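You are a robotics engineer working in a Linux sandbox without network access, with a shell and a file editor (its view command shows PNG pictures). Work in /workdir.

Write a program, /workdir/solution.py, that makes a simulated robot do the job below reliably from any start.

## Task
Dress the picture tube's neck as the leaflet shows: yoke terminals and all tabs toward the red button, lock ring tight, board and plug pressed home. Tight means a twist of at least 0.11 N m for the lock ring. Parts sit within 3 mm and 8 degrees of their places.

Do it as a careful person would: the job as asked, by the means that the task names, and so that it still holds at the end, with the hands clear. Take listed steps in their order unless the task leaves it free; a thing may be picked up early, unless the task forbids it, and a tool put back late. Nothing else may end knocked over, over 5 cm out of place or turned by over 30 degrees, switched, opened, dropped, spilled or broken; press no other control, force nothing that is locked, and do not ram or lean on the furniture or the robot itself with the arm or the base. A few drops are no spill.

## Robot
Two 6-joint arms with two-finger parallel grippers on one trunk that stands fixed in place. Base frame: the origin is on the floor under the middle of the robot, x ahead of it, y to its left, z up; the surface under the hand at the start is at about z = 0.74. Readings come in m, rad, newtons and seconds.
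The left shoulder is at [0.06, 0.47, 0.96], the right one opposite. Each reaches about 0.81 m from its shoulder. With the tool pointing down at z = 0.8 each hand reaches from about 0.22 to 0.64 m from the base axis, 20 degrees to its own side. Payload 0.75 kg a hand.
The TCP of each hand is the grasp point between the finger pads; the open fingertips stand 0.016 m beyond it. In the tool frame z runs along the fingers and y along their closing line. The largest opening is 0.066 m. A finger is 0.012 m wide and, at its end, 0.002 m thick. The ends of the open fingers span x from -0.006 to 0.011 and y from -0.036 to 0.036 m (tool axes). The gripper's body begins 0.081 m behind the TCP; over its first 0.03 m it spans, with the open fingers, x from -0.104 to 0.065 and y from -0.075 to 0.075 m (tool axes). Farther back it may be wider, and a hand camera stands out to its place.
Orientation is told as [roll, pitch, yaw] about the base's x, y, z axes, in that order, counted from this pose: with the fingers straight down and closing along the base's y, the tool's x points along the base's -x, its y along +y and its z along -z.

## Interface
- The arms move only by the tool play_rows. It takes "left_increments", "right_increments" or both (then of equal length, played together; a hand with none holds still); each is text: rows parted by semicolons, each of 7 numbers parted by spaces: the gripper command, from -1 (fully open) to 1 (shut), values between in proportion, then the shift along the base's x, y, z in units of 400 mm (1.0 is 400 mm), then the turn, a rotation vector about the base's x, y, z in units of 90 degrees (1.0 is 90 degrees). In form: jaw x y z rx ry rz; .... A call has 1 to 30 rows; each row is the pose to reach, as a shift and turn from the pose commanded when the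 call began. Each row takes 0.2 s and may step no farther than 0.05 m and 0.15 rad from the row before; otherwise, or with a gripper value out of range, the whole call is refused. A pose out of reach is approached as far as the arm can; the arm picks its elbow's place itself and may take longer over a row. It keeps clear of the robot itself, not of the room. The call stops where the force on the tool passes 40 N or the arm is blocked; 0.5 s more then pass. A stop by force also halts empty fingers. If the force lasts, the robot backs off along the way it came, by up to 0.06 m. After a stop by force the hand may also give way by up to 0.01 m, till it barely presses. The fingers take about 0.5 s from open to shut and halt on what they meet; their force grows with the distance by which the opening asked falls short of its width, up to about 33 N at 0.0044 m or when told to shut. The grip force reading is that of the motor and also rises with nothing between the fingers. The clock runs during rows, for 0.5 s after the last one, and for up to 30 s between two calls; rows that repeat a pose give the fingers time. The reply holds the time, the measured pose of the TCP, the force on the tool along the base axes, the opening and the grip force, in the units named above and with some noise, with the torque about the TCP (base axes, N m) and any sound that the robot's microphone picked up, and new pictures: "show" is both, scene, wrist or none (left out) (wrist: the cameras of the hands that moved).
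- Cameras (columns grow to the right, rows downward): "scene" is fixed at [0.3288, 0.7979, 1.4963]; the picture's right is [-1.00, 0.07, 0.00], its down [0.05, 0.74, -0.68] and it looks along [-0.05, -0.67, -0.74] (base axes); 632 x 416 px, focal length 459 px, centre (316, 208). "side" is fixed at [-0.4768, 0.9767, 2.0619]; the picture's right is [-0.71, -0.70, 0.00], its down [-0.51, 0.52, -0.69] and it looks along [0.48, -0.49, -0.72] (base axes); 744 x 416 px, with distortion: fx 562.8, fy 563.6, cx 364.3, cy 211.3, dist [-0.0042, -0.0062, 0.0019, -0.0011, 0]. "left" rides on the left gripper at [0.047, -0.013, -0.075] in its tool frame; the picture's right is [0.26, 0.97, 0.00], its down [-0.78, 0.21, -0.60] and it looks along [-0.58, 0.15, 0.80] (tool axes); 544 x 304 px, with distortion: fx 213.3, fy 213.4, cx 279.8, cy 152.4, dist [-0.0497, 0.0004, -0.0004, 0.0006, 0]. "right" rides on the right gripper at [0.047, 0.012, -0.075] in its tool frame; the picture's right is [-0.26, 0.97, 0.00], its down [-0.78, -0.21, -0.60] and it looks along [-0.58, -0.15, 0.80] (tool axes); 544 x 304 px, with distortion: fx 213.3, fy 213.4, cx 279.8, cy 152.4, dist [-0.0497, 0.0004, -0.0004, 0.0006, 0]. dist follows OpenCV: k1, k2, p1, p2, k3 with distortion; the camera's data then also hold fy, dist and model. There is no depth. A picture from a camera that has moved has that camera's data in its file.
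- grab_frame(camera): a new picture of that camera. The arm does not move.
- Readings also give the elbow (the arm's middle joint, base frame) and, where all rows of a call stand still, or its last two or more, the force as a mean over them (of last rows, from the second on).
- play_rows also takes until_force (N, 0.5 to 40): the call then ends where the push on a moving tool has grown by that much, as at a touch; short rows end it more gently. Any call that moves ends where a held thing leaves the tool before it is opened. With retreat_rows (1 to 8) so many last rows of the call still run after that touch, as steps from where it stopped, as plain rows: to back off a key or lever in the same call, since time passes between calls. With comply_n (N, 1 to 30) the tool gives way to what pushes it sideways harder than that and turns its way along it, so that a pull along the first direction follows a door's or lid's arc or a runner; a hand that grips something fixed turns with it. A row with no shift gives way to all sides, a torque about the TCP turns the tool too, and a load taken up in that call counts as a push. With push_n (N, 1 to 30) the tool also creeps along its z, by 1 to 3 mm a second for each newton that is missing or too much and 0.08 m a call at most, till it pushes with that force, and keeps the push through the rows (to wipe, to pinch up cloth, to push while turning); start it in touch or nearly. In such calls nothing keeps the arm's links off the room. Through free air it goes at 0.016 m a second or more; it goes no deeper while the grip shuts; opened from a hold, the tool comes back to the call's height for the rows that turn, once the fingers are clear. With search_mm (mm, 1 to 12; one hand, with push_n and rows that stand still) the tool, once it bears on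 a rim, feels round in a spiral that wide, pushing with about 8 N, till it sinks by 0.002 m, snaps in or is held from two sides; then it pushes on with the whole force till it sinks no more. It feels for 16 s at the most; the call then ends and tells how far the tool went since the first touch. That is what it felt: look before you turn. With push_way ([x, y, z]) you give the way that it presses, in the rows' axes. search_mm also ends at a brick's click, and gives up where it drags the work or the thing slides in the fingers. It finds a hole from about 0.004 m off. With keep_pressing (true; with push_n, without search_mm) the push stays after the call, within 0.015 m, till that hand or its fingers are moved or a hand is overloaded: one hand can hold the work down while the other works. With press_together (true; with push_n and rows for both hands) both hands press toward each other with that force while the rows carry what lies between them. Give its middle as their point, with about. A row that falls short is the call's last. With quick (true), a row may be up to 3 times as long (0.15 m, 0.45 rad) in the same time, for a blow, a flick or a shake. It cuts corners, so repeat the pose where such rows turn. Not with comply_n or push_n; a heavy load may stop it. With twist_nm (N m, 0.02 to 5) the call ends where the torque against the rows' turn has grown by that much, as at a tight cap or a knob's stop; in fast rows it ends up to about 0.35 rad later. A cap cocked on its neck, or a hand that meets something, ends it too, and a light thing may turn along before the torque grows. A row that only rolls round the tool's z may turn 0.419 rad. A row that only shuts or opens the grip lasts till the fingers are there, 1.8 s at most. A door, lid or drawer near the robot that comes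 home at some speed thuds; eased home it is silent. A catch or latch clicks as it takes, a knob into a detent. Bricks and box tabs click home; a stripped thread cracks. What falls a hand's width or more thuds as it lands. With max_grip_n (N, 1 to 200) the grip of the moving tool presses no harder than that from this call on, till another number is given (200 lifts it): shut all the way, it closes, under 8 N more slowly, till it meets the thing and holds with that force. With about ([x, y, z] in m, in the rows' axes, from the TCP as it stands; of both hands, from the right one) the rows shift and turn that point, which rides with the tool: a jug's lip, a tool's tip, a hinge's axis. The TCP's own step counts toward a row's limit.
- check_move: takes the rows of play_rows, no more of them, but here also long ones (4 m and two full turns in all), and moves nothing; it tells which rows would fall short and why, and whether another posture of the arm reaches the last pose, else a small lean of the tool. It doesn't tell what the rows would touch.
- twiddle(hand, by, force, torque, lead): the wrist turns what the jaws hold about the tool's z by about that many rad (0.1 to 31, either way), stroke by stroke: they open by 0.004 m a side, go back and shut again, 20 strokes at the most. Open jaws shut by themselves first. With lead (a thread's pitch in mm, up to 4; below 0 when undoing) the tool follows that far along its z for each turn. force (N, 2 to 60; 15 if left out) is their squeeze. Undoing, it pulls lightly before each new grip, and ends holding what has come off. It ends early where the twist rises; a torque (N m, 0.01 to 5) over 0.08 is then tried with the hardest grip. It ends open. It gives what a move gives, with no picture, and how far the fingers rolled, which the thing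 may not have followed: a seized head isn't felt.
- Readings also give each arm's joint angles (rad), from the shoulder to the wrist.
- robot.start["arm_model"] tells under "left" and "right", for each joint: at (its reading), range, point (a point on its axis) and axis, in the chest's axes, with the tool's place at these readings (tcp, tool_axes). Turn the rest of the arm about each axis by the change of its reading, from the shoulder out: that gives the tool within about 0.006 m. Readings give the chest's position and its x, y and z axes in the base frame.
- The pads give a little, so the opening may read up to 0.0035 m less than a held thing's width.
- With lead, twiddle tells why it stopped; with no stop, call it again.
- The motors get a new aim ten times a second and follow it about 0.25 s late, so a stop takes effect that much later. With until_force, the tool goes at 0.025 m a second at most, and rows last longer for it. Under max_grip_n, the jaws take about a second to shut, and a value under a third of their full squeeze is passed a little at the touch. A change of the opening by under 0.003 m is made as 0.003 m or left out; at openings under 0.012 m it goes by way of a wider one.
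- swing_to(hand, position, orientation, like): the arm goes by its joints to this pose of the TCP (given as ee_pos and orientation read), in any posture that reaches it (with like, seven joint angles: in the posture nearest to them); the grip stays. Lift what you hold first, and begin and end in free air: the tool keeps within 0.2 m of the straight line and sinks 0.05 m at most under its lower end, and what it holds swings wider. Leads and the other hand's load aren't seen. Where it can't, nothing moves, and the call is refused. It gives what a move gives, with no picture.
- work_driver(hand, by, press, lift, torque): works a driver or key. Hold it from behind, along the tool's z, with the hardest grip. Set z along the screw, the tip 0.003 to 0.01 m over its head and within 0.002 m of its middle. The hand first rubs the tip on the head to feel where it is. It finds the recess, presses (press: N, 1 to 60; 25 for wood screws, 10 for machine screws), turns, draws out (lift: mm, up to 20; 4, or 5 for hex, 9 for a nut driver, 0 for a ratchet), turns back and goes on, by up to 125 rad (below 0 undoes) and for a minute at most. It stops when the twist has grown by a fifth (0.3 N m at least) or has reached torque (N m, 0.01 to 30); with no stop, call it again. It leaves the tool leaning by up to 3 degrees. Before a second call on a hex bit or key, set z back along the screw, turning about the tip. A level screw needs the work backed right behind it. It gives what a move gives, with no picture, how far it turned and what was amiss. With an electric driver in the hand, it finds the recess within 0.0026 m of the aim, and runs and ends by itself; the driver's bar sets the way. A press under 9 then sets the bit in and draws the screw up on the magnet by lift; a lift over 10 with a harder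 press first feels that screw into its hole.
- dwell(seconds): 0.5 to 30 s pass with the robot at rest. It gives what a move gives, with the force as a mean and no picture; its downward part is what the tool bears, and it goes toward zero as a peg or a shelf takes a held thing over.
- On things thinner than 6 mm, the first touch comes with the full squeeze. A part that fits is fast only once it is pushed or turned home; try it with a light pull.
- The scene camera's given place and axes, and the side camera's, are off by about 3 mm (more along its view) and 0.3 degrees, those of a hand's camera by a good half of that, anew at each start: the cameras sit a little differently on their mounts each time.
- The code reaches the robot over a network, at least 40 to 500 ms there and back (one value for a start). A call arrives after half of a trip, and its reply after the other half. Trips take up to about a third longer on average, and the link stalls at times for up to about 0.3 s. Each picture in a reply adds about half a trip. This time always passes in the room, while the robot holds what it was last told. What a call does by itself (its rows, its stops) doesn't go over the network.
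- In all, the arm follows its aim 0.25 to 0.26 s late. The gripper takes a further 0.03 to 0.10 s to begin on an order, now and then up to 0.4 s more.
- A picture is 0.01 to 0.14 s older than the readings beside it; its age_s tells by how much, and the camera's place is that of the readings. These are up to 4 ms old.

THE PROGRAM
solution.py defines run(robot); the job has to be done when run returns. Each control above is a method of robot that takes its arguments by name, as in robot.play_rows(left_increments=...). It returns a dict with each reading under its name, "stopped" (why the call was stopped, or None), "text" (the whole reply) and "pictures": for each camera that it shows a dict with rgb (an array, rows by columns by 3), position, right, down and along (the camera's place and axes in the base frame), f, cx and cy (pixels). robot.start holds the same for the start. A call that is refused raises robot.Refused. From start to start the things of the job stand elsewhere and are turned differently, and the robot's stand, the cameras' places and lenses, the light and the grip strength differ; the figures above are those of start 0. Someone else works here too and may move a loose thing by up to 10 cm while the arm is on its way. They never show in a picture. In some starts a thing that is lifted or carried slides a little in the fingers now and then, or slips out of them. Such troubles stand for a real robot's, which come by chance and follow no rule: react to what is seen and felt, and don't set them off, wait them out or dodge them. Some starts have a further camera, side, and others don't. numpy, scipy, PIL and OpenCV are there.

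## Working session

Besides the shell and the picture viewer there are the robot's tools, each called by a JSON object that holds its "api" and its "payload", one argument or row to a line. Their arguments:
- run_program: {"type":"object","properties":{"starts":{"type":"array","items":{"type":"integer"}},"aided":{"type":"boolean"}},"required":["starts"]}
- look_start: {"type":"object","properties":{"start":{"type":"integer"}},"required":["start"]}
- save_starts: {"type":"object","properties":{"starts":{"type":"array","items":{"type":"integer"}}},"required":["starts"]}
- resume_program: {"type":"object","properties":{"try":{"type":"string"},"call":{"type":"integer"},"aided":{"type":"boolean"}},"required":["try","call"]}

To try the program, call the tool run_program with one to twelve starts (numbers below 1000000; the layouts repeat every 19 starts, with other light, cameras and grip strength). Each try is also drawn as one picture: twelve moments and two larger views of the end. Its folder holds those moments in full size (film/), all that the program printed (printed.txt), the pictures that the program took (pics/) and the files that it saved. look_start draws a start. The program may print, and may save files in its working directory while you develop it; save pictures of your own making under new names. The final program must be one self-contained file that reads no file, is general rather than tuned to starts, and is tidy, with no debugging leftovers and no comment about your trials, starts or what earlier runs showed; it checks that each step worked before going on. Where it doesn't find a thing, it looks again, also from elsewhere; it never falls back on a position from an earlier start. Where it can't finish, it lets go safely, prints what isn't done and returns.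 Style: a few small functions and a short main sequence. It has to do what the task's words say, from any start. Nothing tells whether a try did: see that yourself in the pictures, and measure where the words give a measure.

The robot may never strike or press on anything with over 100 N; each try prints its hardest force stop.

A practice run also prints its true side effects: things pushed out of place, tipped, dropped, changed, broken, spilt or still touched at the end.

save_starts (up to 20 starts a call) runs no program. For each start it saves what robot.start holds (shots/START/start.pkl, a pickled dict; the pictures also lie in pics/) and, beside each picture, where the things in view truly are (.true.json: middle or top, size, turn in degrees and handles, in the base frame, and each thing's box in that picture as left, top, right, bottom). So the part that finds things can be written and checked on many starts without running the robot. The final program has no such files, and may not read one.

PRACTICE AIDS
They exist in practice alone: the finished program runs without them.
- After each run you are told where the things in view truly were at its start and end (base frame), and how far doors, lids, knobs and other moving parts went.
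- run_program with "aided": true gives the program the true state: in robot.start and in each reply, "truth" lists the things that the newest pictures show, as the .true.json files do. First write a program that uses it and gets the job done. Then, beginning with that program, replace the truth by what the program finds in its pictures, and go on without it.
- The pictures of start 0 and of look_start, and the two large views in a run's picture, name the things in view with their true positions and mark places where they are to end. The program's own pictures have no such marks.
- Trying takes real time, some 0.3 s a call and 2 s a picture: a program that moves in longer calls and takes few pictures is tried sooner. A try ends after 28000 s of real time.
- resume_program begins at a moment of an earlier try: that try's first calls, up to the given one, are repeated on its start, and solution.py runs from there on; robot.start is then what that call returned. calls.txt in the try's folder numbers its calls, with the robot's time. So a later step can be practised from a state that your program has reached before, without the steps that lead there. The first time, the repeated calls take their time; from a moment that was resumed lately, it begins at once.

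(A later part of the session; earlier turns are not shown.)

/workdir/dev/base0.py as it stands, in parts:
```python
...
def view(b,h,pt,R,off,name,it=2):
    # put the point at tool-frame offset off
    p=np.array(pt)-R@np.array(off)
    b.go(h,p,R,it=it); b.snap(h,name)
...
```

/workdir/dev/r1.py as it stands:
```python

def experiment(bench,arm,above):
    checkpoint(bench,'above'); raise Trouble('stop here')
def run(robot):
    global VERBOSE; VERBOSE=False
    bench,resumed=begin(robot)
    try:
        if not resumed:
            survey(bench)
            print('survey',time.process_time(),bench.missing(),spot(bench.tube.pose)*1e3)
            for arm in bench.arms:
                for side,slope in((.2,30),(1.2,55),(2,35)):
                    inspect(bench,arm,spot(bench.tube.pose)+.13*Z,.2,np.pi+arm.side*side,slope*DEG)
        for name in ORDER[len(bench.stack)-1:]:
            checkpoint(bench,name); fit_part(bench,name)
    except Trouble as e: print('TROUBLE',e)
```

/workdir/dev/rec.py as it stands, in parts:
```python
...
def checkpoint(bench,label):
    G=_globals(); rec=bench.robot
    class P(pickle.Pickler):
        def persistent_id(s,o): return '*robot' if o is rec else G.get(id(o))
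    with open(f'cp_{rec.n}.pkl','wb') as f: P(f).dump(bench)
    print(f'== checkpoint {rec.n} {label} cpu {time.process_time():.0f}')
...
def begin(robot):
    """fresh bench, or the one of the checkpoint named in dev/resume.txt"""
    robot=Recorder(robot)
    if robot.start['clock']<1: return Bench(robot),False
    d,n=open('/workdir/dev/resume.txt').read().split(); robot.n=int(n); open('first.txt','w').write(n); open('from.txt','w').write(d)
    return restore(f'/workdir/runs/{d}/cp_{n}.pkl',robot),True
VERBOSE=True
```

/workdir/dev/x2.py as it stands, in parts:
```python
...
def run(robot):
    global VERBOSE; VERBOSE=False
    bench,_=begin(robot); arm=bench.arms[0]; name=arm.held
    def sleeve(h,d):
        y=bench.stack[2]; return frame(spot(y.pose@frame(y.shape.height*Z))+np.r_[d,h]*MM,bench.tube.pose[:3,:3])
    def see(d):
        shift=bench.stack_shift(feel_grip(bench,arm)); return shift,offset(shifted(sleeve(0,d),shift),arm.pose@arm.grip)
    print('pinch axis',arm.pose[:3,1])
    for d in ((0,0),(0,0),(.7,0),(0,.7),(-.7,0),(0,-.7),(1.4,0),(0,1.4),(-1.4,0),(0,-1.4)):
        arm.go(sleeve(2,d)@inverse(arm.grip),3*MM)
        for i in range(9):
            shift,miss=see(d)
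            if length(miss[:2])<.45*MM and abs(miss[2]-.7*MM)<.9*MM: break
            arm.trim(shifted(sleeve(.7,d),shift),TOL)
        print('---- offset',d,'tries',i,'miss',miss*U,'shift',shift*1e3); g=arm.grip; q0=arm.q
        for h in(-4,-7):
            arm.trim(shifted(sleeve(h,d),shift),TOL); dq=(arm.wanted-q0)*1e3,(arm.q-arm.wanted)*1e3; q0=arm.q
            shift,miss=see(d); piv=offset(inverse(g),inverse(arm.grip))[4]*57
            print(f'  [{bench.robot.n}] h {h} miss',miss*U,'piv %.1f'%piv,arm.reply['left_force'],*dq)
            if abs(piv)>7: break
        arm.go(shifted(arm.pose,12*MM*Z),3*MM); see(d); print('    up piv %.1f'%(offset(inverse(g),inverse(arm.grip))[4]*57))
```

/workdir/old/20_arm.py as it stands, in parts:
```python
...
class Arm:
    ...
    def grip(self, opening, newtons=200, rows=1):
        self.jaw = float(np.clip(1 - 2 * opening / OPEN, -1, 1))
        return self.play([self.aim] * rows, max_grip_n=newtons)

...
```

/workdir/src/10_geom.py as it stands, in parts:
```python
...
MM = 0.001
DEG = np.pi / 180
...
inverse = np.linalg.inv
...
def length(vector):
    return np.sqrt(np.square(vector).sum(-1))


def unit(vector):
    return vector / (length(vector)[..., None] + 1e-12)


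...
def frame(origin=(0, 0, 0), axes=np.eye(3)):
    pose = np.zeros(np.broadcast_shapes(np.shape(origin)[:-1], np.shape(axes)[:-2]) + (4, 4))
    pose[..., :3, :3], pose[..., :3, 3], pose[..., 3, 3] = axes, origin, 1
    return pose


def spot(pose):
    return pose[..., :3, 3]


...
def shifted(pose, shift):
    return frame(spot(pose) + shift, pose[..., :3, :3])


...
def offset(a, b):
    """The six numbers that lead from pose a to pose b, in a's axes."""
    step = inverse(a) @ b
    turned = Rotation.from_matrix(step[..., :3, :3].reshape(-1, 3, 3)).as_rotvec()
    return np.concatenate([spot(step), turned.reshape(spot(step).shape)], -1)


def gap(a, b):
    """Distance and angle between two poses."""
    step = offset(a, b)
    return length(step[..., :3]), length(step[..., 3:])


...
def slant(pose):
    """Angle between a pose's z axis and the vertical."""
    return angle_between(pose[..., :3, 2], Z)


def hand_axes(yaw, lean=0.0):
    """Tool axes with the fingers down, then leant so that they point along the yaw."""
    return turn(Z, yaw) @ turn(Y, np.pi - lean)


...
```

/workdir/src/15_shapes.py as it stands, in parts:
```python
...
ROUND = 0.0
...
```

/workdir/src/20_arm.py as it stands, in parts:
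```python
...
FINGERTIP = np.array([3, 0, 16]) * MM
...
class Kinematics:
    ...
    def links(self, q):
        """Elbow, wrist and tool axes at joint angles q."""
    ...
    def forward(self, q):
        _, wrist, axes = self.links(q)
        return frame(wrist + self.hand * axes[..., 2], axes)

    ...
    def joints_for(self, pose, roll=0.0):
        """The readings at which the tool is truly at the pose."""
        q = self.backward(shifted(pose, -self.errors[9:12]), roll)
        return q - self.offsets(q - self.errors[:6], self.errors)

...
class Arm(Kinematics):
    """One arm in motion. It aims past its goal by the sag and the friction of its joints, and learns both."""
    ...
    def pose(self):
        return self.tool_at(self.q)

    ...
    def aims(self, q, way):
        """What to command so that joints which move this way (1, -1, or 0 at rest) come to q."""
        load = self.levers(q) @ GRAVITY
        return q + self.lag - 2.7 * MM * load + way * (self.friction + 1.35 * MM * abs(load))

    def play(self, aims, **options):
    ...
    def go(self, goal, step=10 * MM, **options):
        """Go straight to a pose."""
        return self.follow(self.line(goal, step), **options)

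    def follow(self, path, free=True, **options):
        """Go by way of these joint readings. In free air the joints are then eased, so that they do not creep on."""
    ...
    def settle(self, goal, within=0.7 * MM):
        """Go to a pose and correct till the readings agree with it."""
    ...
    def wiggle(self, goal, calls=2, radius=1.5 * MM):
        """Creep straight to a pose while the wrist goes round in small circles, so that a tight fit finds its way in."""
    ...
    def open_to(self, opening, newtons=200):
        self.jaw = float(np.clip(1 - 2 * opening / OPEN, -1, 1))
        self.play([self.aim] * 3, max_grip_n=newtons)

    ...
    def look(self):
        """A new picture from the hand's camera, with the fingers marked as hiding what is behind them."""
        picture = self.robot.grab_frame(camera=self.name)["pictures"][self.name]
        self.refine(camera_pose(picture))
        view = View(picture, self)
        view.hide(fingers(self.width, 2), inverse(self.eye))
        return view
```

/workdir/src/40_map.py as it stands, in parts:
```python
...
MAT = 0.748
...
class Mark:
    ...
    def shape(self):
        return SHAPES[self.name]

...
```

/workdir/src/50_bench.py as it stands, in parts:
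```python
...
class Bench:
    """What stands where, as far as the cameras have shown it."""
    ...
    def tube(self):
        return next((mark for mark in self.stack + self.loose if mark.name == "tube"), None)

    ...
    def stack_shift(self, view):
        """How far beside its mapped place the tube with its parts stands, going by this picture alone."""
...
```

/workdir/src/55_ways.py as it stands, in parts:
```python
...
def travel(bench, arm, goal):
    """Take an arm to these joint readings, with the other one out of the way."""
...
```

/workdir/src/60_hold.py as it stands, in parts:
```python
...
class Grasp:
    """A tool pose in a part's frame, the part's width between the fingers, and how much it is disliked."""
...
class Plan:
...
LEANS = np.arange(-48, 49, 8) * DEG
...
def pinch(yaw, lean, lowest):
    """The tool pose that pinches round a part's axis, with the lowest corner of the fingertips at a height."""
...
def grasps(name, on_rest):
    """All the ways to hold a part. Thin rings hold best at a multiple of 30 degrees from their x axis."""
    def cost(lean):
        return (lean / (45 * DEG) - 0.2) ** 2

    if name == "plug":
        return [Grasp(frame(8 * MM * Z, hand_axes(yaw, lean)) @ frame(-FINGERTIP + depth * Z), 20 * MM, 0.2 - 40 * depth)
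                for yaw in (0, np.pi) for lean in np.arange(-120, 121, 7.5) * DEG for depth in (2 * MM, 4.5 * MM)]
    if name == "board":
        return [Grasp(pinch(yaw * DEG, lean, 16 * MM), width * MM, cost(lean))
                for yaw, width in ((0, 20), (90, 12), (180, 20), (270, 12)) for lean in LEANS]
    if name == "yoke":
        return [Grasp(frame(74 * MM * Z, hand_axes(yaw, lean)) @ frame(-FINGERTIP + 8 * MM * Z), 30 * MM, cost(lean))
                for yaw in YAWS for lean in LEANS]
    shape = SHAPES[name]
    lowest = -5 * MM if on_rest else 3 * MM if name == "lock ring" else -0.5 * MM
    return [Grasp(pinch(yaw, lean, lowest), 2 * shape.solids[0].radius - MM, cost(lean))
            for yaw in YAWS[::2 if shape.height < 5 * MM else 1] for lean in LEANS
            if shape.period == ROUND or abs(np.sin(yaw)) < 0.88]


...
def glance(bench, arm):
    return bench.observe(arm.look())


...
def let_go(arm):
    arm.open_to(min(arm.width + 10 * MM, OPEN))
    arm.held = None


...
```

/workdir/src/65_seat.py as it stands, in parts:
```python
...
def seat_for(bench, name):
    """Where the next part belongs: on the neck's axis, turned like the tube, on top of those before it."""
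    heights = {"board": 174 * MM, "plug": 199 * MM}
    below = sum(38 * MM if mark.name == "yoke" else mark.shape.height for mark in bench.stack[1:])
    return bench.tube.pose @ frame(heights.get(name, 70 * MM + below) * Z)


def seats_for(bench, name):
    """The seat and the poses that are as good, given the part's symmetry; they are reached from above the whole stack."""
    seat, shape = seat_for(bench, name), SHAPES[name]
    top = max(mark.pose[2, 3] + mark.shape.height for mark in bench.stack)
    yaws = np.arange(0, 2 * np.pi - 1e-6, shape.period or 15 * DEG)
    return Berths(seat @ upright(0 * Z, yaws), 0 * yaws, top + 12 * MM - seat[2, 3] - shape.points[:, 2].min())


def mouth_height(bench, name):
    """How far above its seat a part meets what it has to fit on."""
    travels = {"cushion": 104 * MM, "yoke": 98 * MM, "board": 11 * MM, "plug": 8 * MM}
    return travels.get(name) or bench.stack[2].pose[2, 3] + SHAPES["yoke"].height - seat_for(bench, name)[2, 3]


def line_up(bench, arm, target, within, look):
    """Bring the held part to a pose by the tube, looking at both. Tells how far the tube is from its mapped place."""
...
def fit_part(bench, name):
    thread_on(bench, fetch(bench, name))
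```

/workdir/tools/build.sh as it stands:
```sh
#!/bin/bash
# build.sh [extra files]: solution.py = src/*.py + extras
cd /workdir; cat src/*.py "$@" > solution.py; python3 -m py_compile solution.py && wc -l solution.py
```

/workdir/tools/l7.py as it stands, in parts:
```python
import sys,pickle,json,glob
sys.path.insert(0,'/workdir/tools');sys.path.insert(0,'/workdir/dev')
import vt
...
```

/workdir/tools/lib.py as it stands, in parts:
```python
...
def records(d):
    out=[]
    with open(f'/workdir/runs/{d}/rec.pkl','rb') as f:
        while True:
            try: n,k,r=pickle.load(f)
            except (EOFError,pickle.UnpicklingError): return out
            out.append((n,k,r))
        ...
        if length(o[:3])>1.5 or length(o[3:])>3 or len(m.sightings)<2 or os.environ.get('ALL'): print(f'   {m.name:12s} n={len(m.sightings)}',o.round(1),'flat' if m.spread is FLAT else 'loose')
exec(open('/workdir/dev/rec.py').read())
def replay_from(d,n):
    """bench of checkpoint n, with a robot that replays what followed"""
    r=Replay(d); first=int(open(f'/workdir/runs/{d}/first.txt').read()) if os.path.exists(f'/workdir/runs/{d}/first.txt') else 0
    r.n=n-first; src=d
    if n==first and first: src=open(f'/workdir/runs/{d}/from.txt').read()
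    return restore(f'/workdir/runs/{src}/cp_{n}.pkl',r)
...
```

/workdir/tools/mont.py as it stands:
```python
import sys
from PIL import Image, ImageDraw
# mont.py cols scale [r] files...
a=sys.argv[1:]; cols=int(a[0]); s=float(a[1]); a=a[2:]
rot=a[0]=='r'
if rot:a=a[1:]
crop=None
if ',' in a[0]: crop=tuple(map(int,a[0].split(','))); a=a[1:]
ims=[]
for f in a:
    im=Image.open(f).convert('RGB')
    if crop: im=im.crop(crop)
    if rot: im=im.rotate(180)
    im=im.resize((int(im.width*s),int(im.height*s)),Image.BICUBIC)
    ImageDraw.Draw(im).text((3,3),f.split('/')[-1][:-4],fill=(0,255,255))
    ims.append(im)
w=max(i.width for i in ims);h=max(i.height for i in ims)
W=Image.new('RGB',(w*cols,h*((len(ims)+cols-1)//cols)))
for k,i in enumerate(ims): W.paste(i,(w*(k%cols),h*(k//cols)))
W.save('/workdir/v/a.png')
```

```bash
cd /workdir/tools; cat > /tmp/d.py <<'E'
import sys; sys.path.insert(0,'/workdir/tools')
from lib import *
import lib; lib.VERBOSE=False
R=records('032_start4')
for i,(n,k,r) in enumerate(R):
    if 62<=i<=86 and isinstance(r,dict) and n!='grab_frame':
        T=r.get('truth'); T=T['things'] if isinstance(T,dict) else T
        print(i,n,r.get('left_ee_pos'),r.get('left_gripper_width'),r.get('left_gripper_force'),r.get('left_force'),[(t['centre'],t['tilt']) for t in T or [] if 'cushion' in t['name']])
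b=replay_from('032_start3',53)
_r=Arm.read
def read(s,reply):
    r=_r(s,reply)
    if s.held: print(b.robot.n,(spot(s.pose@s.grip@frame(3*MM*Z))-spot(b.tube.pose)+[.375,0,.748])*1e3,s.q,s.lag*1e3)
    return r
Arm.read=read
try: fit_part(b,'cushion')
except Trouble as e: print(e)
print(b.arms[0].errors*1e3)
E
python3 /tmp/d.py
```

```text
63 play_rows [0.2856, 0.3661, 0.7683] 0.066 0.0 [-3.7, -0.3, 1.9] [([0.285, 0.36, 0.759], 0)]
64 play_rows [0.2856, 0.3651, 0.7666] 0.066 0.1 [-2.8, -0.8, 0.3] [([0.285, 0.36, 0.759], 0)]
65 play_rows [0.2855, 0.3655, 0.7665] 0.0484 1.1 [-1.1, 0.5, 1.0] [([0.286, 0.359, 0.759], 1)]
66 play_rows [0.2998, 0.3802, 0.8025] 0.0484 1.3 [-0.6, 0.0, -0.6] [([0.3, 0.374, 0.795], 1)]
68 swing_to [0.3005, 0.3798, 0.8816] 0.0484 1.5 [-1.0, 0.1, -3.8] [([0.3, 0.374, 0.875], 1)]
70 play_rows [0.3125, 0.377, 0.8861] 0.0484 1.8 [-2.0, 0.5, 0.0] [([0.308, 0.376, 0.878], 35)]
71 play_rows [0.3402, 0.366, 0.9018] 0.0484 1.2 [0.3, 0.4, 1.0] [([0.334, 0.369, 0.893], 56)]
72 play_rows [0.3679, 0.3396, 0.926] 0.0484 1.4 [1.2, -0.8, -0.6] [([0.362, 0.346, 0.916], 56)]
73 play_rows [0.3961, 0.2966, 0.9679] 0.0484 1.4 [2.2, -0.4, 1.9] [([0.394, 0.305, 0.955], 31)]
74 play_rows [0.4093, 0.242, 1.0199] 0.0484 0.9 [3.3, -3.1, 1.3] [([0.414, 0.252, 1.006], 8)]
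75 swing_to [0.3708, 0.1887, 0.957] 0.0484 1.4 [-1.5, 2.1, 0.5] [([0.375, 0.199, 0.945], 2)]
76 play_rows [0.3731, 0.1888, 0.9501] 0.0484 1.4 [1.9, -4.5, -0.6] [([0.377, 0.2, 0.938], 1)]
77 play_rows [0.3732, 0.1916, 0.9516] 0.0484 1.1 [1.8, -1.9, -0.1] [([0.377, 0.202, 0.94], 1)]
78 play_rows [0.3713, 0.1913, 0.9534] 0.0484 1.0 [1.2, -1.8, -0.8] [([0.376, 0.202, 0.941], 1)]
79 play_rows [0.3724, 0.1919, 0.9536] 0.0484 0.9 [0.4, 1.4, -1.5] [([0.377, 0.203, 0.942], 1)]
81 play_rows [0.372, 0.1933, 0.8389] 0.0549 27.2 [-1.4, 3.7, 0.1] [([0.376, 0.204, 0.828], 1)]
82 play_rows [0.372, 0.1924, 0.8386] 0.0648 0.0 [-1.9, 1.0, -1.3] [([0.376, 0.201, 0.821], 0)]
83 play_rows [0.3718, 0.1923, 0.8535] 0.0648 0.0 [-0.9, -0.6, -1.1] [([0.376, 0.201, 0.821], 0)]
85 play_rows [0.3715, 0.1918, 0.9631] 0.0648 0.0 [-2.3, 4.1, -0.9] [([0.376, 0.201, 0.821], 0)]
cushion left cost 1.31 lean 40 True [ 0.69  0.8   1.52  0.47  1.44 -2.61] cpu 3 73.7
   mark [-0.66 -0.03 -0.47  0.87 -0.26 -0.  ] True 0.76
   mark [-0.72 -0.18  0.13  0.02 -0.04 -0.  ] True 0.7
   width 0.0482 0.055 1.3 [ 0.15  0.35 -1.58 -0.09  0.29  0.16]
68 [306.13 160.99 797.78] [ 0.67  0.75  1.45  0.45  1.55 -2.58] [-0.69  0.84  1.94  3.21  0.81  0.55]
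70 [321.86 147.68 858.32] [ 0.67  0.6   1.45  0.45  1.55 -2.58] [-0.37  2.61 -1.52  3.04  3.05 -1.39]
71 [ 439.52   55.96 1030.08] [ 1.02  0.43  1.22 -0.67  1.19  1.45] [-0.37  2.61 -1.52  3.04  3.05 -1.39]
72 [370.04  -3.03 947.9 ] [ 1.19  0.58  1.22 -0.67  1.19  1.45] [-0.37  2.61 -1.52  3.04  3.05 -1.39]
73 [373.5    1.98 940.17] [ 1.18  0.58  1.23 -0.67  1.18  1.46] [-0.37  2.61 -1.52  3.04  3.05 -1.39]
74 [375.72   0.28 943.28] [ 1.18  0.59  1.22 -0.68  1.19  1.46] [ 0.03  3.98 -4.72 -1.61  1.36  0.3 ]
the left arm was stopped: stopped in row 3 (left hand): the held thing left the tool; the commanded pose is now the measured one
[ 18.6    2.58   4.09 -33.63 -32.73 -26.49  -3.24  -5.95  -0.57  -2.09  -0.83  -0.23   0.74   0.86   0.54   1.5    1.63   1.22]
```

```bash
cd /workdir; ls runs/032_start4/pics | grep png | sed -n '24,32p' | tr '\n' ' '; python3 tools/mont.py 3 3 r 200,50,380,180 runs/032_start3/pics/080_left.png runs/032_start3/pics/087_left.png $(ls runs/032_start4/pics/*.png | sed -n '25,28p')
```

```text
054_left.png 059_right.png 061_right.png 064_right.png 072_left.png 075_left.png 082_left.png 098_left.png 103_left.png 
```

View /workdir/v/a.png

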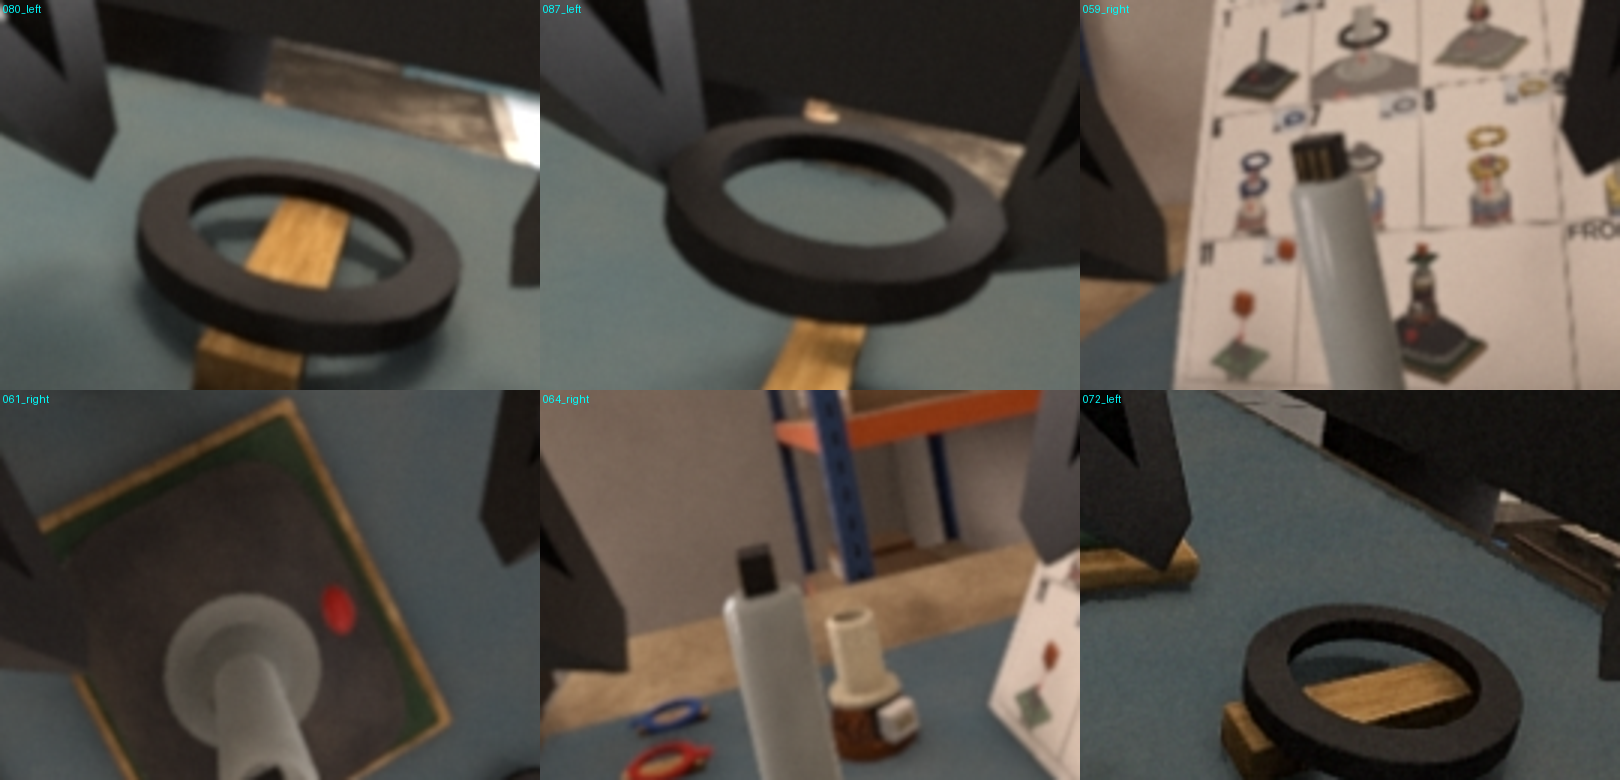

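```bash
cd /workdir
python3 - <<'E'
s=open('src/60_hold.py').read()
s=s.replace('''    return [Grasp(pinch(yaw, lean, lowest), 2 * shape.solids[0].radius - MM, cost(lean))
            for yaw in YAWS[::2 if shape.height < 5 * MM else 1] for lean in LEANS
            if shape.period == ROUND or abs(np.sin(yaw)) < 0.88]''','''    corner = 0.8 * (shape.height < 5 * MM)
    return [Grasp(pinch(yaw, lean, lowest), 2 * shape.solids[0].radius - MM, cost(lean) + corner * (i % 2))
            for i, yaw in enumerate(YAWS) for lean in LEANS if shape.period == ROUND or abs(np.sin(yaw)) < 0.88]''')
open('src/60_hold.py','w').write(s)
s=open('dev/rec.py').read()
s+='''
CENTRE={'cushion':(0,3),'yoke':(2.5,43),'spacer':(0,1.5),'lock ring':(0,6),'board':(0,12.5),'plug':(0,4),'tube':(0,93)}
def true_near(T,name,pose):
    x,z=CENTRE.get(name,(5.5,2)); p=spot(pose@frame((x*MM,0,z*MM)))
    key={'yoke':'yoke','spacer':'spacer','cushion':'cushion','lock ring':'lock','board':'neck board','plug':'plug','tube':'picture tube'}.get(name,'magnet')
    T=[t for t in T if key in t['name']]
    return (p,min(T,key=lambda t:length(np.array(t['centre'])-p))) if T else (p,None)
def log_bias(bench,view):
    T=bench.robot.last.get('truth'); T=T['things'] if isinstance(T,dict) else T; arm=view.arm
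    if not T or not arm.held or length(spot(arm.pose)-spot(bench.tube.pose)-.17*Z)>.06: return
    p0,t0=true_near(T,'tube',bench.tube.pose); p,t=true_near(T,arm.held,arm.pose@arm.grip)
    if t and t0:
        e=(p-p0-bench.stack_shift(view))-(np.array(t['centre'])-t0['centre']); y=unit(arm.pose[:3,1]*[1,1,0]); u=np.cross(y,Z)
        print(bench.robot.n,arm.held.replace(' ','_'),arm.name,*('%.2f'%(v*1e3) for v in (e@u,e@y,e[2])),t['tilt'],'%.1f'%(slant(arm.pose@arm.grip)/DEG),'%.0f'%(180-slant(arm.pose)/DEG),file=open('bias.txt','a'))
_observe=Bench.observe
def _logged(bench,view):
    r=_observe(bench,view)
    if isinstance(bench.robot,Recorder): log_bias(bench,view)
    return r
Bench.observe=_logged
'''
open('dev/rec.py','w').write(s)
E
tools/build.sh dev/rec.py dev/r1.py; echo "026_start4 316" > dev/resume.txt
```

```text
1558 solution.py
```

{"api": "resume_program", "payload": {
  "try": "026_start4",
  "call": 316,
  "aided": true
}}

```text
start 4: the program ran to its end; ended at 711 s after 133 calls; force stops 0; side effects: pt lock is still touched; picture: runs/033_start4/film.png
truly, at the start (base frame, m): rubber cushion middle [0.285, 0.36, 0.759], turned -90.0 degrees; deflection yoke middle [0.426, 0.416, 0.791], turned 31.0 degrees; magnet ring middle [0.365, -0.11, 0.758], turned -90.0 degrees; magnet ring middle [0.29, 0.44, 0.758], turned 90.0 degrees; spacer ring middle [0.37, 0.515, 0.757], turned -90.0 degrees; magnet ring middle [0.28, -0.035, 0.758], turned -90.0 degrees; magnet ring middle [0.28, 0.515, 0.758], turned -90.0 degrees; spacer ring middle [0.285, 0.04, 0.757], turned -90.0 degrees; magnet ring middle [0.29, -0.11, 0.758], turned 90.0 degrees; magnet ring middle [0.365, -0.035, 0.758], turned -90.0 degrees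; lock ring middle [0.37, 0.04, 0.754], turned -90.0 degrees; neck board middle [0.437, 0.005, 0.76], turned 132.0 degrees; spark gap plug middle [0.38, -0.143, 0.754], turned -82.0 degrees; picture tube middle [0.375, 0.2, 0.841], turned -90.0 degrees; tube job board middle [0.44, 0.2, 0.752], turned -90.0 degrees; tube leaflet middle [0.601, 0.2, 0.881], turned -90.0 degrees
truly, at the end (base frame, m): rubber cushion middle [0.375, 0.201, 0.821], turned -133.0 degrees; deflection yoke middle [0.373, 0.2, 0.867], turned -93.0 degrees; magnet ring middle [0.37, 0.2, 0.868], turned -93.0 degrees; magnet ring middle [0.371, 0.201, 0.864], turned -95.0 degrees; magnet ring middle [0.369, 0.199, 0.875], turned -88.0 degrees; magnet ring middle [0.369, 0.199, 0.879], turned -88.0 degrees; spacer ring middle [0.375, 0.2, 0.882], turned 87.0 degrees; magnet ring middle [0.371, 0.2, 0.889], turned -89.0 degrees; magnet ring middle [0.371, 0.199, 0.885], turned -90.0 degrees; lock ring middle [0.375, 0.2, 0.943], turned 97.0 degrees; neck board middle [0.437, 0.005, 0.76], turned 132.0 degrees; spark gap plug middle [0.38, -0.143, 0.754], turned -82.0 degrees; picture tube middle [0.375, 0.2, 0.841], turned -90.0 degrees; tube job board middle [0.44, 0.2, 0.752], turned -90.0 degrees; tube leaflet middle [0.601, 0.2, 0.881], turned -90.0 degrees; pocket torch middle [0.285, -0.485, 0.787], turned -86.0 degrees
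.65  0.69 -0.05] 4.6 [-8.3, 6.8, 12.2]
   seated [-0.29 -0.11 -2.77 -2.93 -1.21 -0.01] [0.85 0.79]
== checkpoint 348 yellow ring cpu 8
yellow ring left cost 0.00 lean 8 True [ 1.06  1.02  0.89 -0.11  1.09  0.52] cpu 9 541.5
   mark [-0.03 -0.06  0.15  0.08  0.65  0.22] True 0.86
   mark [-0.01 -0.14 -0.01 -0.02  0.02  0.13] True 0.84
   width 0.0434 0.045 28.9 [-0.68  0.01 -3.01 -0.09  0.08  0.05]
   grip [0.87 0.95] [-0.19 -0.42  0.4  -1.02 -0.08  0.1 ] 0.0434
   grip [1.08 0.94] [ 0.  0.  0.  0.  0. -0.] 0.0434
   miss [-0.73  0.96 -0.05  0.2   0.05  0.27] shift [0.04 0.13 0.24]
   miss [-0.36  0.74 -0.6   0.11 -0.06  0.16] shift [0.13 0.19 0.2 ]
   entered [ 0.58 -0.69 -7.8  -0.65 -0.7  -0.11] share 0.78 tipped 0.6 [-0.5, 0.4, -2.6]
   down [-0.92  0.12  1.68  0.07  0.25 -0.08] 3.2 [0.2, 0.7, -0.3]
   seated [-0.64  0.28  0.42  1.    1.07 -0.69] [0.91 0.97]
== checkpoint 388 yellow ring cpu 13
yellow ring left cost 1.57 lean 32 True [ 1.04  1.17  0.7   0.56  1.17 -1.54] cpu 14 607.8
   mark [-0.05 -0.3  -1.03 -0.54 -0.36 -0.13] True 0.96
   reset plug 0.55 8.876934382766429 39.999999999934374
   mark [ 0.1  -0.   -0.15 -0.04 -0.05 -0.1 ] True 0.91
   width 0.045 0.045 29.3 [-2.45  1.52 -2.91 -0.26 -0.03  0.51]
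   grip [0.83 0.9 ] [ 0.07  0.34 -0.61  0.53  0.17 -1.07] 0.045
   reset plug 0.59 6.361703341555259 7.0805073867129294e-15
   grip [0.97 0.86] [ 0. -0.  0. -0. -0.  0.] 0.045
   miss [ 1.22  0.36 -1.82  0.14 -0.37 -0.03] shift [-0.22 -0.44  0.52]
   grip [0.91 0.81] [ 0. -0.  0. -0. -0.  0.] 0.045
   miss [ 0.83 -0.79  0.46 -0.22 -0.19  0.1 ] shift [ 0.09 -0.05  0.19]
   miss [-0.2   0.16 -1.1  -0.19 -0.09  0.03] shift [-0.17 -0.22  0.35]
   entered [ 0.6  -0.28 -6.87 -0.74 -0.01 -0.15] share 0.84 tipped 0.8 [-2.1, 4.0, -2.7]
   down [-0.97  0.21  0.41 -0.07  0.05 -0.02] 4.2 [-0.6, 0.7, -1.6]
   seated [-0.51  0.25 -0.47 -1.6   1.49 -0.72] [0.92 0.91]
== checkpoint 427 lock ring cpu 21
lock ring left cost 0.00 lean 8 True [ 1.    0.92  1.11 -0.15  1.19  2.21] cpu 22 676.0
   mark [ 0.08 -0.    0.09  0.01 -0.47 -0.  ] True 0.97
   mark [-0.07  0.02 -0.01  0.03 -0.01  0.  ] True 0.88
   width 0.0406 0.041 29.2 [ 0.12  1.03  1.06 -0.07 -0.08  0.22]
   grip [0.6  0.64 0.63 0.64 0.52 0.49 0.32 0.13 0.37 0.48 0.64 0.47 0.39 0.35 0.36 0.65] [-0.98 -0.12  1.78 -0.73 -1.39  0.23] 0.0406
   grip [0.8  0.66] [-0.  0.  0. -0.  0.  0.] 0.0406
   miss [ 0.57 -0.04 -0.84 -0.33 -0.16  0.16] shift [0.32 0.36 0.75]
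== checkpoint 449 above cpu 25
TROUBLE stop here
```

```bash
cd /workdir; head -14 runs/033_start4/printed.txt; cat runs/033_start4/bias.txt; python3 tools/mont.py 3 2.4 r 170,30,400,200 $(ls runs/033_start4/pics/*.png | tail -6)
```

```text
== checkpoint 316 spacer cpu 1
spacer left cost 0.00 lean 8 True [ 1.08  0.8   1.35  0.04  1.11 -2.73] cpu 1 484.3
   mark [-0.03 -0.04 -0.47 -0.15  0.11 -0.  ] True 0.99
   mark [ 0.03  0.02 -0.07  0.01  0.01 -0.  ] True 0.96
   width 0.04 0.0414 29.1 [ 0.22  0.3  -0.33 -0.19  0.05  0.08]
   grip [0.69 0.97] [ 0.95  0.04 -0.76  0.9  -2.09 -0.9 ] 0.04
   grip [0.75 0.6 ] [-0.  0.  0.  0.  0.  0.] 0.04
   miss [ 0.98 -0.39 -0.44 -0.13 -0.17 -0.06] shift [-0.07  0.28  0.23]
   miss [-0.09  0.76  0.25  0.06  0.01  0.07] shift [-0.03  0.29  0.29]
   entered [-0.39  0.42 -5.15 -2.53 -2.87 -2.37] share 0.86 tipped 4.6 [-0.3, 1.9, -1.4]
   down [-1.61  1.12 11.99  0.65  0.69 -0.05] 4.6 [-8.3, 6.8, 12.2]
   seated [-0.29 -0.11 -2.77 -2.93 -1.21 -0.01] [0.85 0.79]
== checkpoint 348 yellow ring cpu 8
yellow ring left cost 0.00 lean 8 True [ 1.06  1.02  0.89 -0.11  1.09  0.52] cpu 9 541.5
335 spacer left -1.06 -0.34 0.06 0 0.3 10
339 spacer left -0.94 -0.44 -0.58 0 0.3 10
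342 spacer left -0.05 -0.79 -0.88 6 0.3 10
377 yellow_ring left -0.89 -0.56 0.92 1 0.4 9
379 yellow_ring left -1.31 -0.53 0.17 1 0.3 9
382 yellow_ring left -1.10 -0.91 0.11 0 0.4 8
412 yellow_ring left -0.25 1.09 0.18 1 0.1 32
415 yellow_ring left -1.32 0.94 0.45 1 0.3 32
418 yellow_ring left -0.55 0.26 -0.27 1 0.3 32
421 yellow_ring left -0.46 1.06 0.66 0 0.3 32
449 lock_ring left 0.12 -0.88 1.15 2 0.3 9
```

View /workdir/v/a.png

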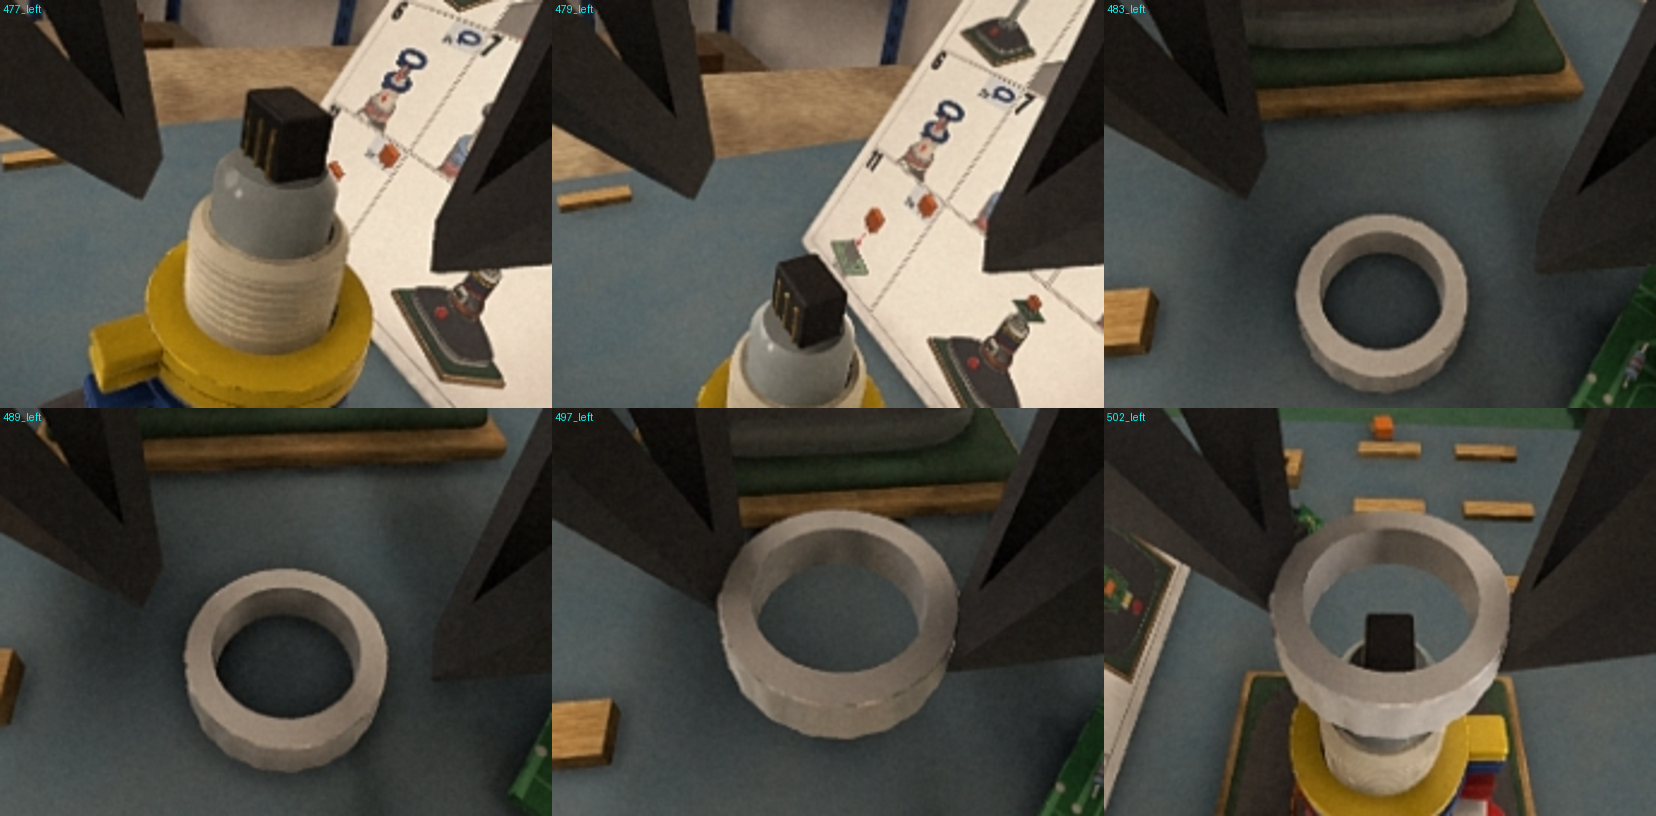

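```bash
cd /workdir; cat > dev/x4.py <<'E'

SC=[1e3,1e3,1e3,57,57,57]
def show(bench,arm,label,keys=('lock','yoke')):
    r=bench.robot.last; T=r.get('truth') or []; T=T['things'] if isinstance(T,dict) else T
    print(label,bench.robot.n,'tip z %.1f'%(spot(arm.pose@frame(FINGERTIP))[2]*1e3),'w',arm.width,arm.reply[arm.name+'_force'],arm.reply[arm.name+'_ft_torque'],[(t['name'][:4],t['centre'],t['yaw'],t['tilt']) for t in T if any(k in t['name'] for k in keys)])
def run(robot):
    global VERBOSE; VERBOSE=False
    bench,resumed=begin(robot)
    exec(open('/workdir/dev/trials.py').read(),{**globals(),'bench':bench,'robot':bench.robot})
E
cat > dev/trials.py <<'E'
arm=bench.arms[0]; name=arm.held; seats=seats_for(bench,name)
spin=min(seats.poses,key=lambda p:gap(p,arm.pose@arm.grip)[1]); spin=inverse(seats.poses[0])@spin
def above(h): return shifted(seat_for(bench,name)@spin,h*Z)
mouth=mouth_height(bench,name); print('mouth',mouth,spot(above(0)))
shift=line_up(bench,arm,lambda:above(mouth+2*MM),.9*MM,glance)
for d in (1,3,5):
    arm.wiggle(shifted(above(mouth-d*MM),shift)@inverse(arm.grip),1); glance(bench,arm); show(bench,arm,f'down {d}')
    print(offset(above(mouth),arm.pose@arm.grip)*SC)
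let_go(arm); arm.go(shifted(arm.pose,15*MM*Z)); glance(bench,arm); show(bench,arm,'let go')
checkpoint(bench,'lock on')
E
tools/build.sh dev/rec.py dev/x4.py; echo "033_start4 449" > dev/resume.txt
```

```text
1550 solution.py
```

{"api": "resume_program", "payload": {
  "try": "033_start4",
  "call": 449,
  "aided": true
}}

```text
start 4: the program ran to its end; ended at 736 s after 11 calls; force stops 0; side effects: none; picture: runs/034_start4/film.png
truly, at the start (base frame, m): rubber cushion middle [0.285, 0.36, 0.759], turned -90.0 degrees; deflection yoke middle [0.426, 0.416, 0.791], turned 31.0 degrees; magnet ring middle [0.365, -0.11, 0.758], turned -90.0 degrees; magnet ring middle [0.29, 0.44, 0.758], turned 90.0 degrees; spacer ring middle [0.37, 0.515, 0.757], turned -90.0 degrees; magnet ring middle [0.28, -0.035, 0.758], turned -90.0 degrees; magnet ring middle [0.28, 0.515, 0.758], turned -90.0 degrees; spacer ring middle [0.285, 0.04, 0.757], turned -90.0 degrees; magnet ring middle [0.29, -0.11, 0.758], turned 90.0 degrees; magnet ring middle [0.365, -0.035, 0.758], turned -90.0 degrees; lock ring middle [0.37, 0.04, 0.754], turned -90.0 degrees; neck board middle [0.437, 0.005, 0.76], turned 132.0 degrees; spark gap plug middle [0.38, -0.143, 0.754], turned -82.0 degrees; picture tube middle [0.375, 0.2, 0.841], turned -90.0 degrees; tube job board middle [0.44, 0.2, 0.752], turned -90.0 degrees; tube leaflet middle [0.601, 0.2, 0.881], turned -90.0 degrees
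truly, at the end (base frame, m): rubber cushion middle [0.375, 0.201, 0.821], turned -134.0 degrees; deflection yoke middle [0.373, 0.2, 0.867], turned -93.0 degrees; magnet ring middle [0.37, 0.2, 0.868], turned -93.0 degrees; magnet ring middle [0.37, 0.201, 0.864], turned -95.0 degrees; magnet ring middle [0.369, 0.199, 0.875], turned -89.0 degrees; magnet ring middle [0.369, 0.199, 0.879], turned -89.0 degrees; spacer ring middle [0.374, 0.2, 0.882], turned 86.0 degrees; magnet ring middle [0.371, 0.199, 0.889], turned -90.0 degrees; magnet ring middle [0.37, 0.199, 0.885], turned -91.0 degrees; lock ring middle [0.375, 0.2, 0.904], turned 96.0 degrees; neck board middle [0.437, 0.005, 0.76], turned 132.0 degrees; spark gap plug middle [0.38, -0.143, 0.754], turned -82.0 degrees; picture tube middle [0.375, 0.2, 0.841], turned -90.0 degrees; tube job board middle [0.44, 0.2, 0.752], turned -90.0 degrees; tube leaflet middle [0.601, 0.2, 0.881], turned -90.0 degrees; pocket torch middle [0.285, -0.485, 0.787], turned -86.0 degrees
mouth 0.018601775529087483 [0.38 0.2  0.89]
   miss [ 0.    0.03 -0.99 -0.13  0.17 -0.04] shift [0.12 0.4  0.3 ]
down 1 453 tip z 909.6 w 0.0406 [-0.7, 0.3, -1.5] [0.07, 0.05, -0.01] [('defl', [0.373, 0.2, 0.867], -93.0, 0), ('lock', [0.375, 0.201, 0.912], 97.0, 2)]
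[ 0.34 -1.5  -2.72 -0.13 -0.4   0.33]
down 3 455 tip z 910.4 w 0.0406 [-3.3, 3.1, -2.4] [0.05, -0.12, 0.0] [('defl', [0.373, 0.2, 0.867], -93.0, 0), ('lock', [0.375, 0.2, 0.913], 97.0, 2)]
[ 0.86 -1.03 -1.91 -0.07 -0.03 -0.03]
down 5 457 tip z 907.3 w 0.0406 [1.6, -1.8, 0.2] [0.1, 0.06, 0.04] [('defl', [0.373, 0.2, 0.867], -93.0, 0), ('lock', [0.376, 0.199, 0.91], 97.0, 2)]
[-0.5   0.16 -5.06  0.07  0.08  0.06]
let go 460 tip z 923.1 w 0.0505 [2.0, -0.6, -2.1] [-0.02, -0.08, -0.03] [('defl', [0.373, 0.2, 0.867], -93.0, 0), ('lock', [0.375, 0.2, 0.904], 96.0, 0)]
== checkpoint 460 lock on cpu 1
```

```bash
cd /workdir; cat > dev/trials.py <<'E'
arm=bench.arms[0]; T=bench.tube.pose
q=arm.q; arm.open_to(54*MM); arm.go(shifted(arm.pose,25*MM*Z))
def tool(z,yaw): return frame(spot(T)+(z-MAT+16*MM)*Z,hand_axes(yaw))
yaw=min(YAWS,key=lambda y:abs(arm.joints_for(tool(.9,y))[5]))
travel(bench,arm,arm.joints_for(tool(.95,yaw)))
arm.settle(tool(.915,yaw)); shift=bench.stack_shift(glance(bench,arm))
arm.settle(shifted(tool(.9025,yaw),shift)); glance(bench,arm); show(bench,arm,'round'); print(arm.q)
checkpoint(bench,'round the lock ring')
for i in range(2):
    arm.read(robot.twiddle(hand='left',by=np.pi*2,lead=2,force=15,torque=.05)); arm.aim=arm.q
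    glance(bench,arm); show(bench,arm,'twiddled',('lock','yoke','magnet')); print(arm.q,spot(arm.pose)-spot(T))
E
echo "034_start4 460" > dev/resume.txt
```

```text
(no output)
```

{"api": "resume_program", "payload": {
  "try": "034_start4",
  "call": 460,
  "aided": true
}}

```text
start 4: the program ran to its end; ended at 783 s after 17 calls; force stops 0; side effects: none; picture: runs/035_start4/film.png
truly, at the start (base frame, m): rubber cushion middle [0.285, 0.36, 0.759], turned -90.0 degrees; deflection yoke middle [0.426, 0.416, 0.791], turned 31.0 degrees; magnet ring middle [0.365, -0.11, 0.758], turned -90.0 degrees; magnet ring middle [0.29, 0.44, 0.758], turned 90.0 degrees; spacer ring middle [0.37, 0.515, 0.757], turned -90.0 degrees; magnet ring middle [0.28, -0.035, 0.758], turned -90.0 degrees; magnet ring middle [0.28, 0.515, 0.758], turned -90.0 degrees; spacer ring middle [0.285, 0.04, 0.757], turned -90.0 degrees; magnet ring middle [0.29, -0.11, 0.758], turned 90.0 degrees; magnet ring middle [0.365, -0.035, 0.758], turned -90.0 degrees; lock ring middle [0.37, 0.04, 0.754], turned -90.0 degrees; neck board middle [0.437, 0.005, 0.76], turned 132.0 degrees; spark gap plug middle [0.38, -0.143, 0.754], turned -82.0 degrees; picture tube middle [0.375, 0.2, 0.841], turned -90.0 degrees; tube job board middle [0.44, 0.2, 0.752], turned -90.0 degrees; tube leaflet middle [0.601, 0.2, 0.881], turned -90.0 degrees
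truly, at the end (base frame, m): rubber cushion middle [0.376, 0.2, 0.821], turned -134.0 degrees; deflection yoke middle [0.373, 0.2, 0.867], turned -100.0 degrees; magnet ring middle [0.371, 0.201, 0.868], turned -101.0 degrees; magnet ring middle [0.371, 0.202, 0.864], turned -102.0 degrees; magnet ring middle [0.37, 0.2, 0.875], turned -96.0 degrees; magnet ring middle [0.37, 0.2, 0.879], turned -96.0 degrees; magnet ring middle [0.371, 0.2, 0.889], turned -97.0 degrees; magnet ring middle [0.371, 0.2, 0.885], turned -98.0 degrees; lock ring middle [0.376, 0.2, 0.904], turned 49.0 degrees; neck board middle [0.437, 0.005, 0.76], turned 132.0 degrees; spark gap plug middle [0.38, -0.143, 0.754], turned -82.0 degrees; picture tube middle [0.375, 0.2, 0.841], turned -90.0 degrees; tube job board middle [0.44, 0.2, 0.752], turned -90.0 degrees; tube leaflet middle [0.601, 0.2, 0.881], turned -90.0 degrees; pocket torch middle [0.285, -0.485, 0.787], turned -86.0 degrees; valve carton middle [0.215, -0.485, 0.778], turned -86.0 degrees
round 473 tip z 903.1 w 0.0536 [0.0, 1.3, -0.2] [-0.02, -0.02, -0.04] [('defl', [0.373, 0.2, 0.867], -93.0, 0), ('lock', [0.375, 0.2, 0.904], 96.0, 0)]
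[ 0.72  0.27  1.69 -0.03  1.17 -0.1 ]
== checkpoint 473 round the lock ring cpu 2
  [474] STOP twiddle the twist at the wrist rose to the torque asked for
  [474] text: fingers rolled: 0.471
  [474] text: strokes: 2
  [474] text: stopped: the twist at the wrist rose to the torque asked for
twiddled 475 tip z 903.0 w 0.0623 [-0.3, 0.9, 0.0] [-0.04, -0.06, -0.13] [('defl', [0.373, 0.201, 0.867], -99.0, 0), ('magn', [0.37, 0.201, 0.868], -100.0, 0), ('magn', [0.371, 0.202, 0.864], -101.0, 0), ('magn', [0.37, 0.201, 0.875], -95.0, 0), ('magn', [0.37, 0.201, 0.879], -95.0, 0), ('magn', [0.37, 0.201, 0.889], -96.0, 0), ('magn', [0.371, 0.201, 0.885], -97.0, 0), ('lock', [0.375, 0.2, 0.904], 70.0, 0)]
[ 0.72  0.27  1.69 -0.02  1.16 -1.01] [-0.   -0.    0.17]
  [476] STOP twiddle the twist at the wrist rose to the torque asked for
  [476] text: fingers rolled: 0.332
  [476] text: strokes: 2
  [476] text: stopped: the twist at the wrist rose to the torque asked for
twiddled 477 tip z 902.6 w 0.0632 [-0.6, -0.1, 0.5] [-0.03, 0.0, -0.07] [('defl', [0.373, 0.2, 0.867], -100.0, 0), ('magn', [0.371, 0.201, 0.868], -101.0, 0), ('magn', [0.371, 0.202, 0.864], -102.0, 0), ('magn', [0.37, 0.2, 0.875], -96.0, 0), ('magn', [0.37, 0.2, 0.879], -96.0, 0), ('magn', [0.371, 0.2, 0.889], -97.0, 0), ('magn', [0.371, 0.2, 0.885], -98.0, 0), ('lock', [0.376, 0.2, 0.904], 49.0, 0)]
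[ 0.72  0.27  1.69 -0.02  1.16 -1.78] [-0.   -0.    0.17]
```

```bash
cd /workdir; cat > dev/trials.py <<'E'
arm=bench.arms[0]; T=bench.tube.pose
def pressing(arm,q,force):
    elbow=arm.links(q)[0]; p=spot(arm.forward(q)); r=np.array([0,length((p-arm.shoulder)[:2]),length((p-elbow)[:2]),0,0,0])
    return arm.aims(q,np.sign(r))+2.7*MM*force*r
def roll(arm,to): 
    q=arm.q.copy(); q[5]=to; n=int(abs(to-arm.q[5])/.3)+2; return np.linspace(arm.q,q,n)[1:]
for i in range(4):
    arm.open_to(54*MM); arm.follow(roll(arm,2.6)); arm.open_to(0); show(bench,arm,'gripped')
    q0=arm.q.copy()
    arm.play([pressing(arm,q0,f) for f in (4,8,12,12,12)]); show(bench,arm,'pressed'); print((arm.q-q0)*1e3)
    for part in np.array_split(np.linspace(2.6,-2.6,27)[1:],2):
        ok=arm.play([pressing(arm,np.r_[q0[:5],a],12) for a in part],twist_nm=.3); show(bench,arm,'turned')
        if not ok: break
    arm.play([arm.aims(arm.q,0)]*2)
    arm.open_to(54*MM); glance(bench,arm); show(bench,arm,'open',('lock','yoke','magnet')); print(arm.q,(spot(arm.pose)-spot(T))*1e3)
    if not ok: break
checkpoint(bench,'turned')
E
echo "035_start4 473" > dev/resume.txt
```

```text
(no output)
```

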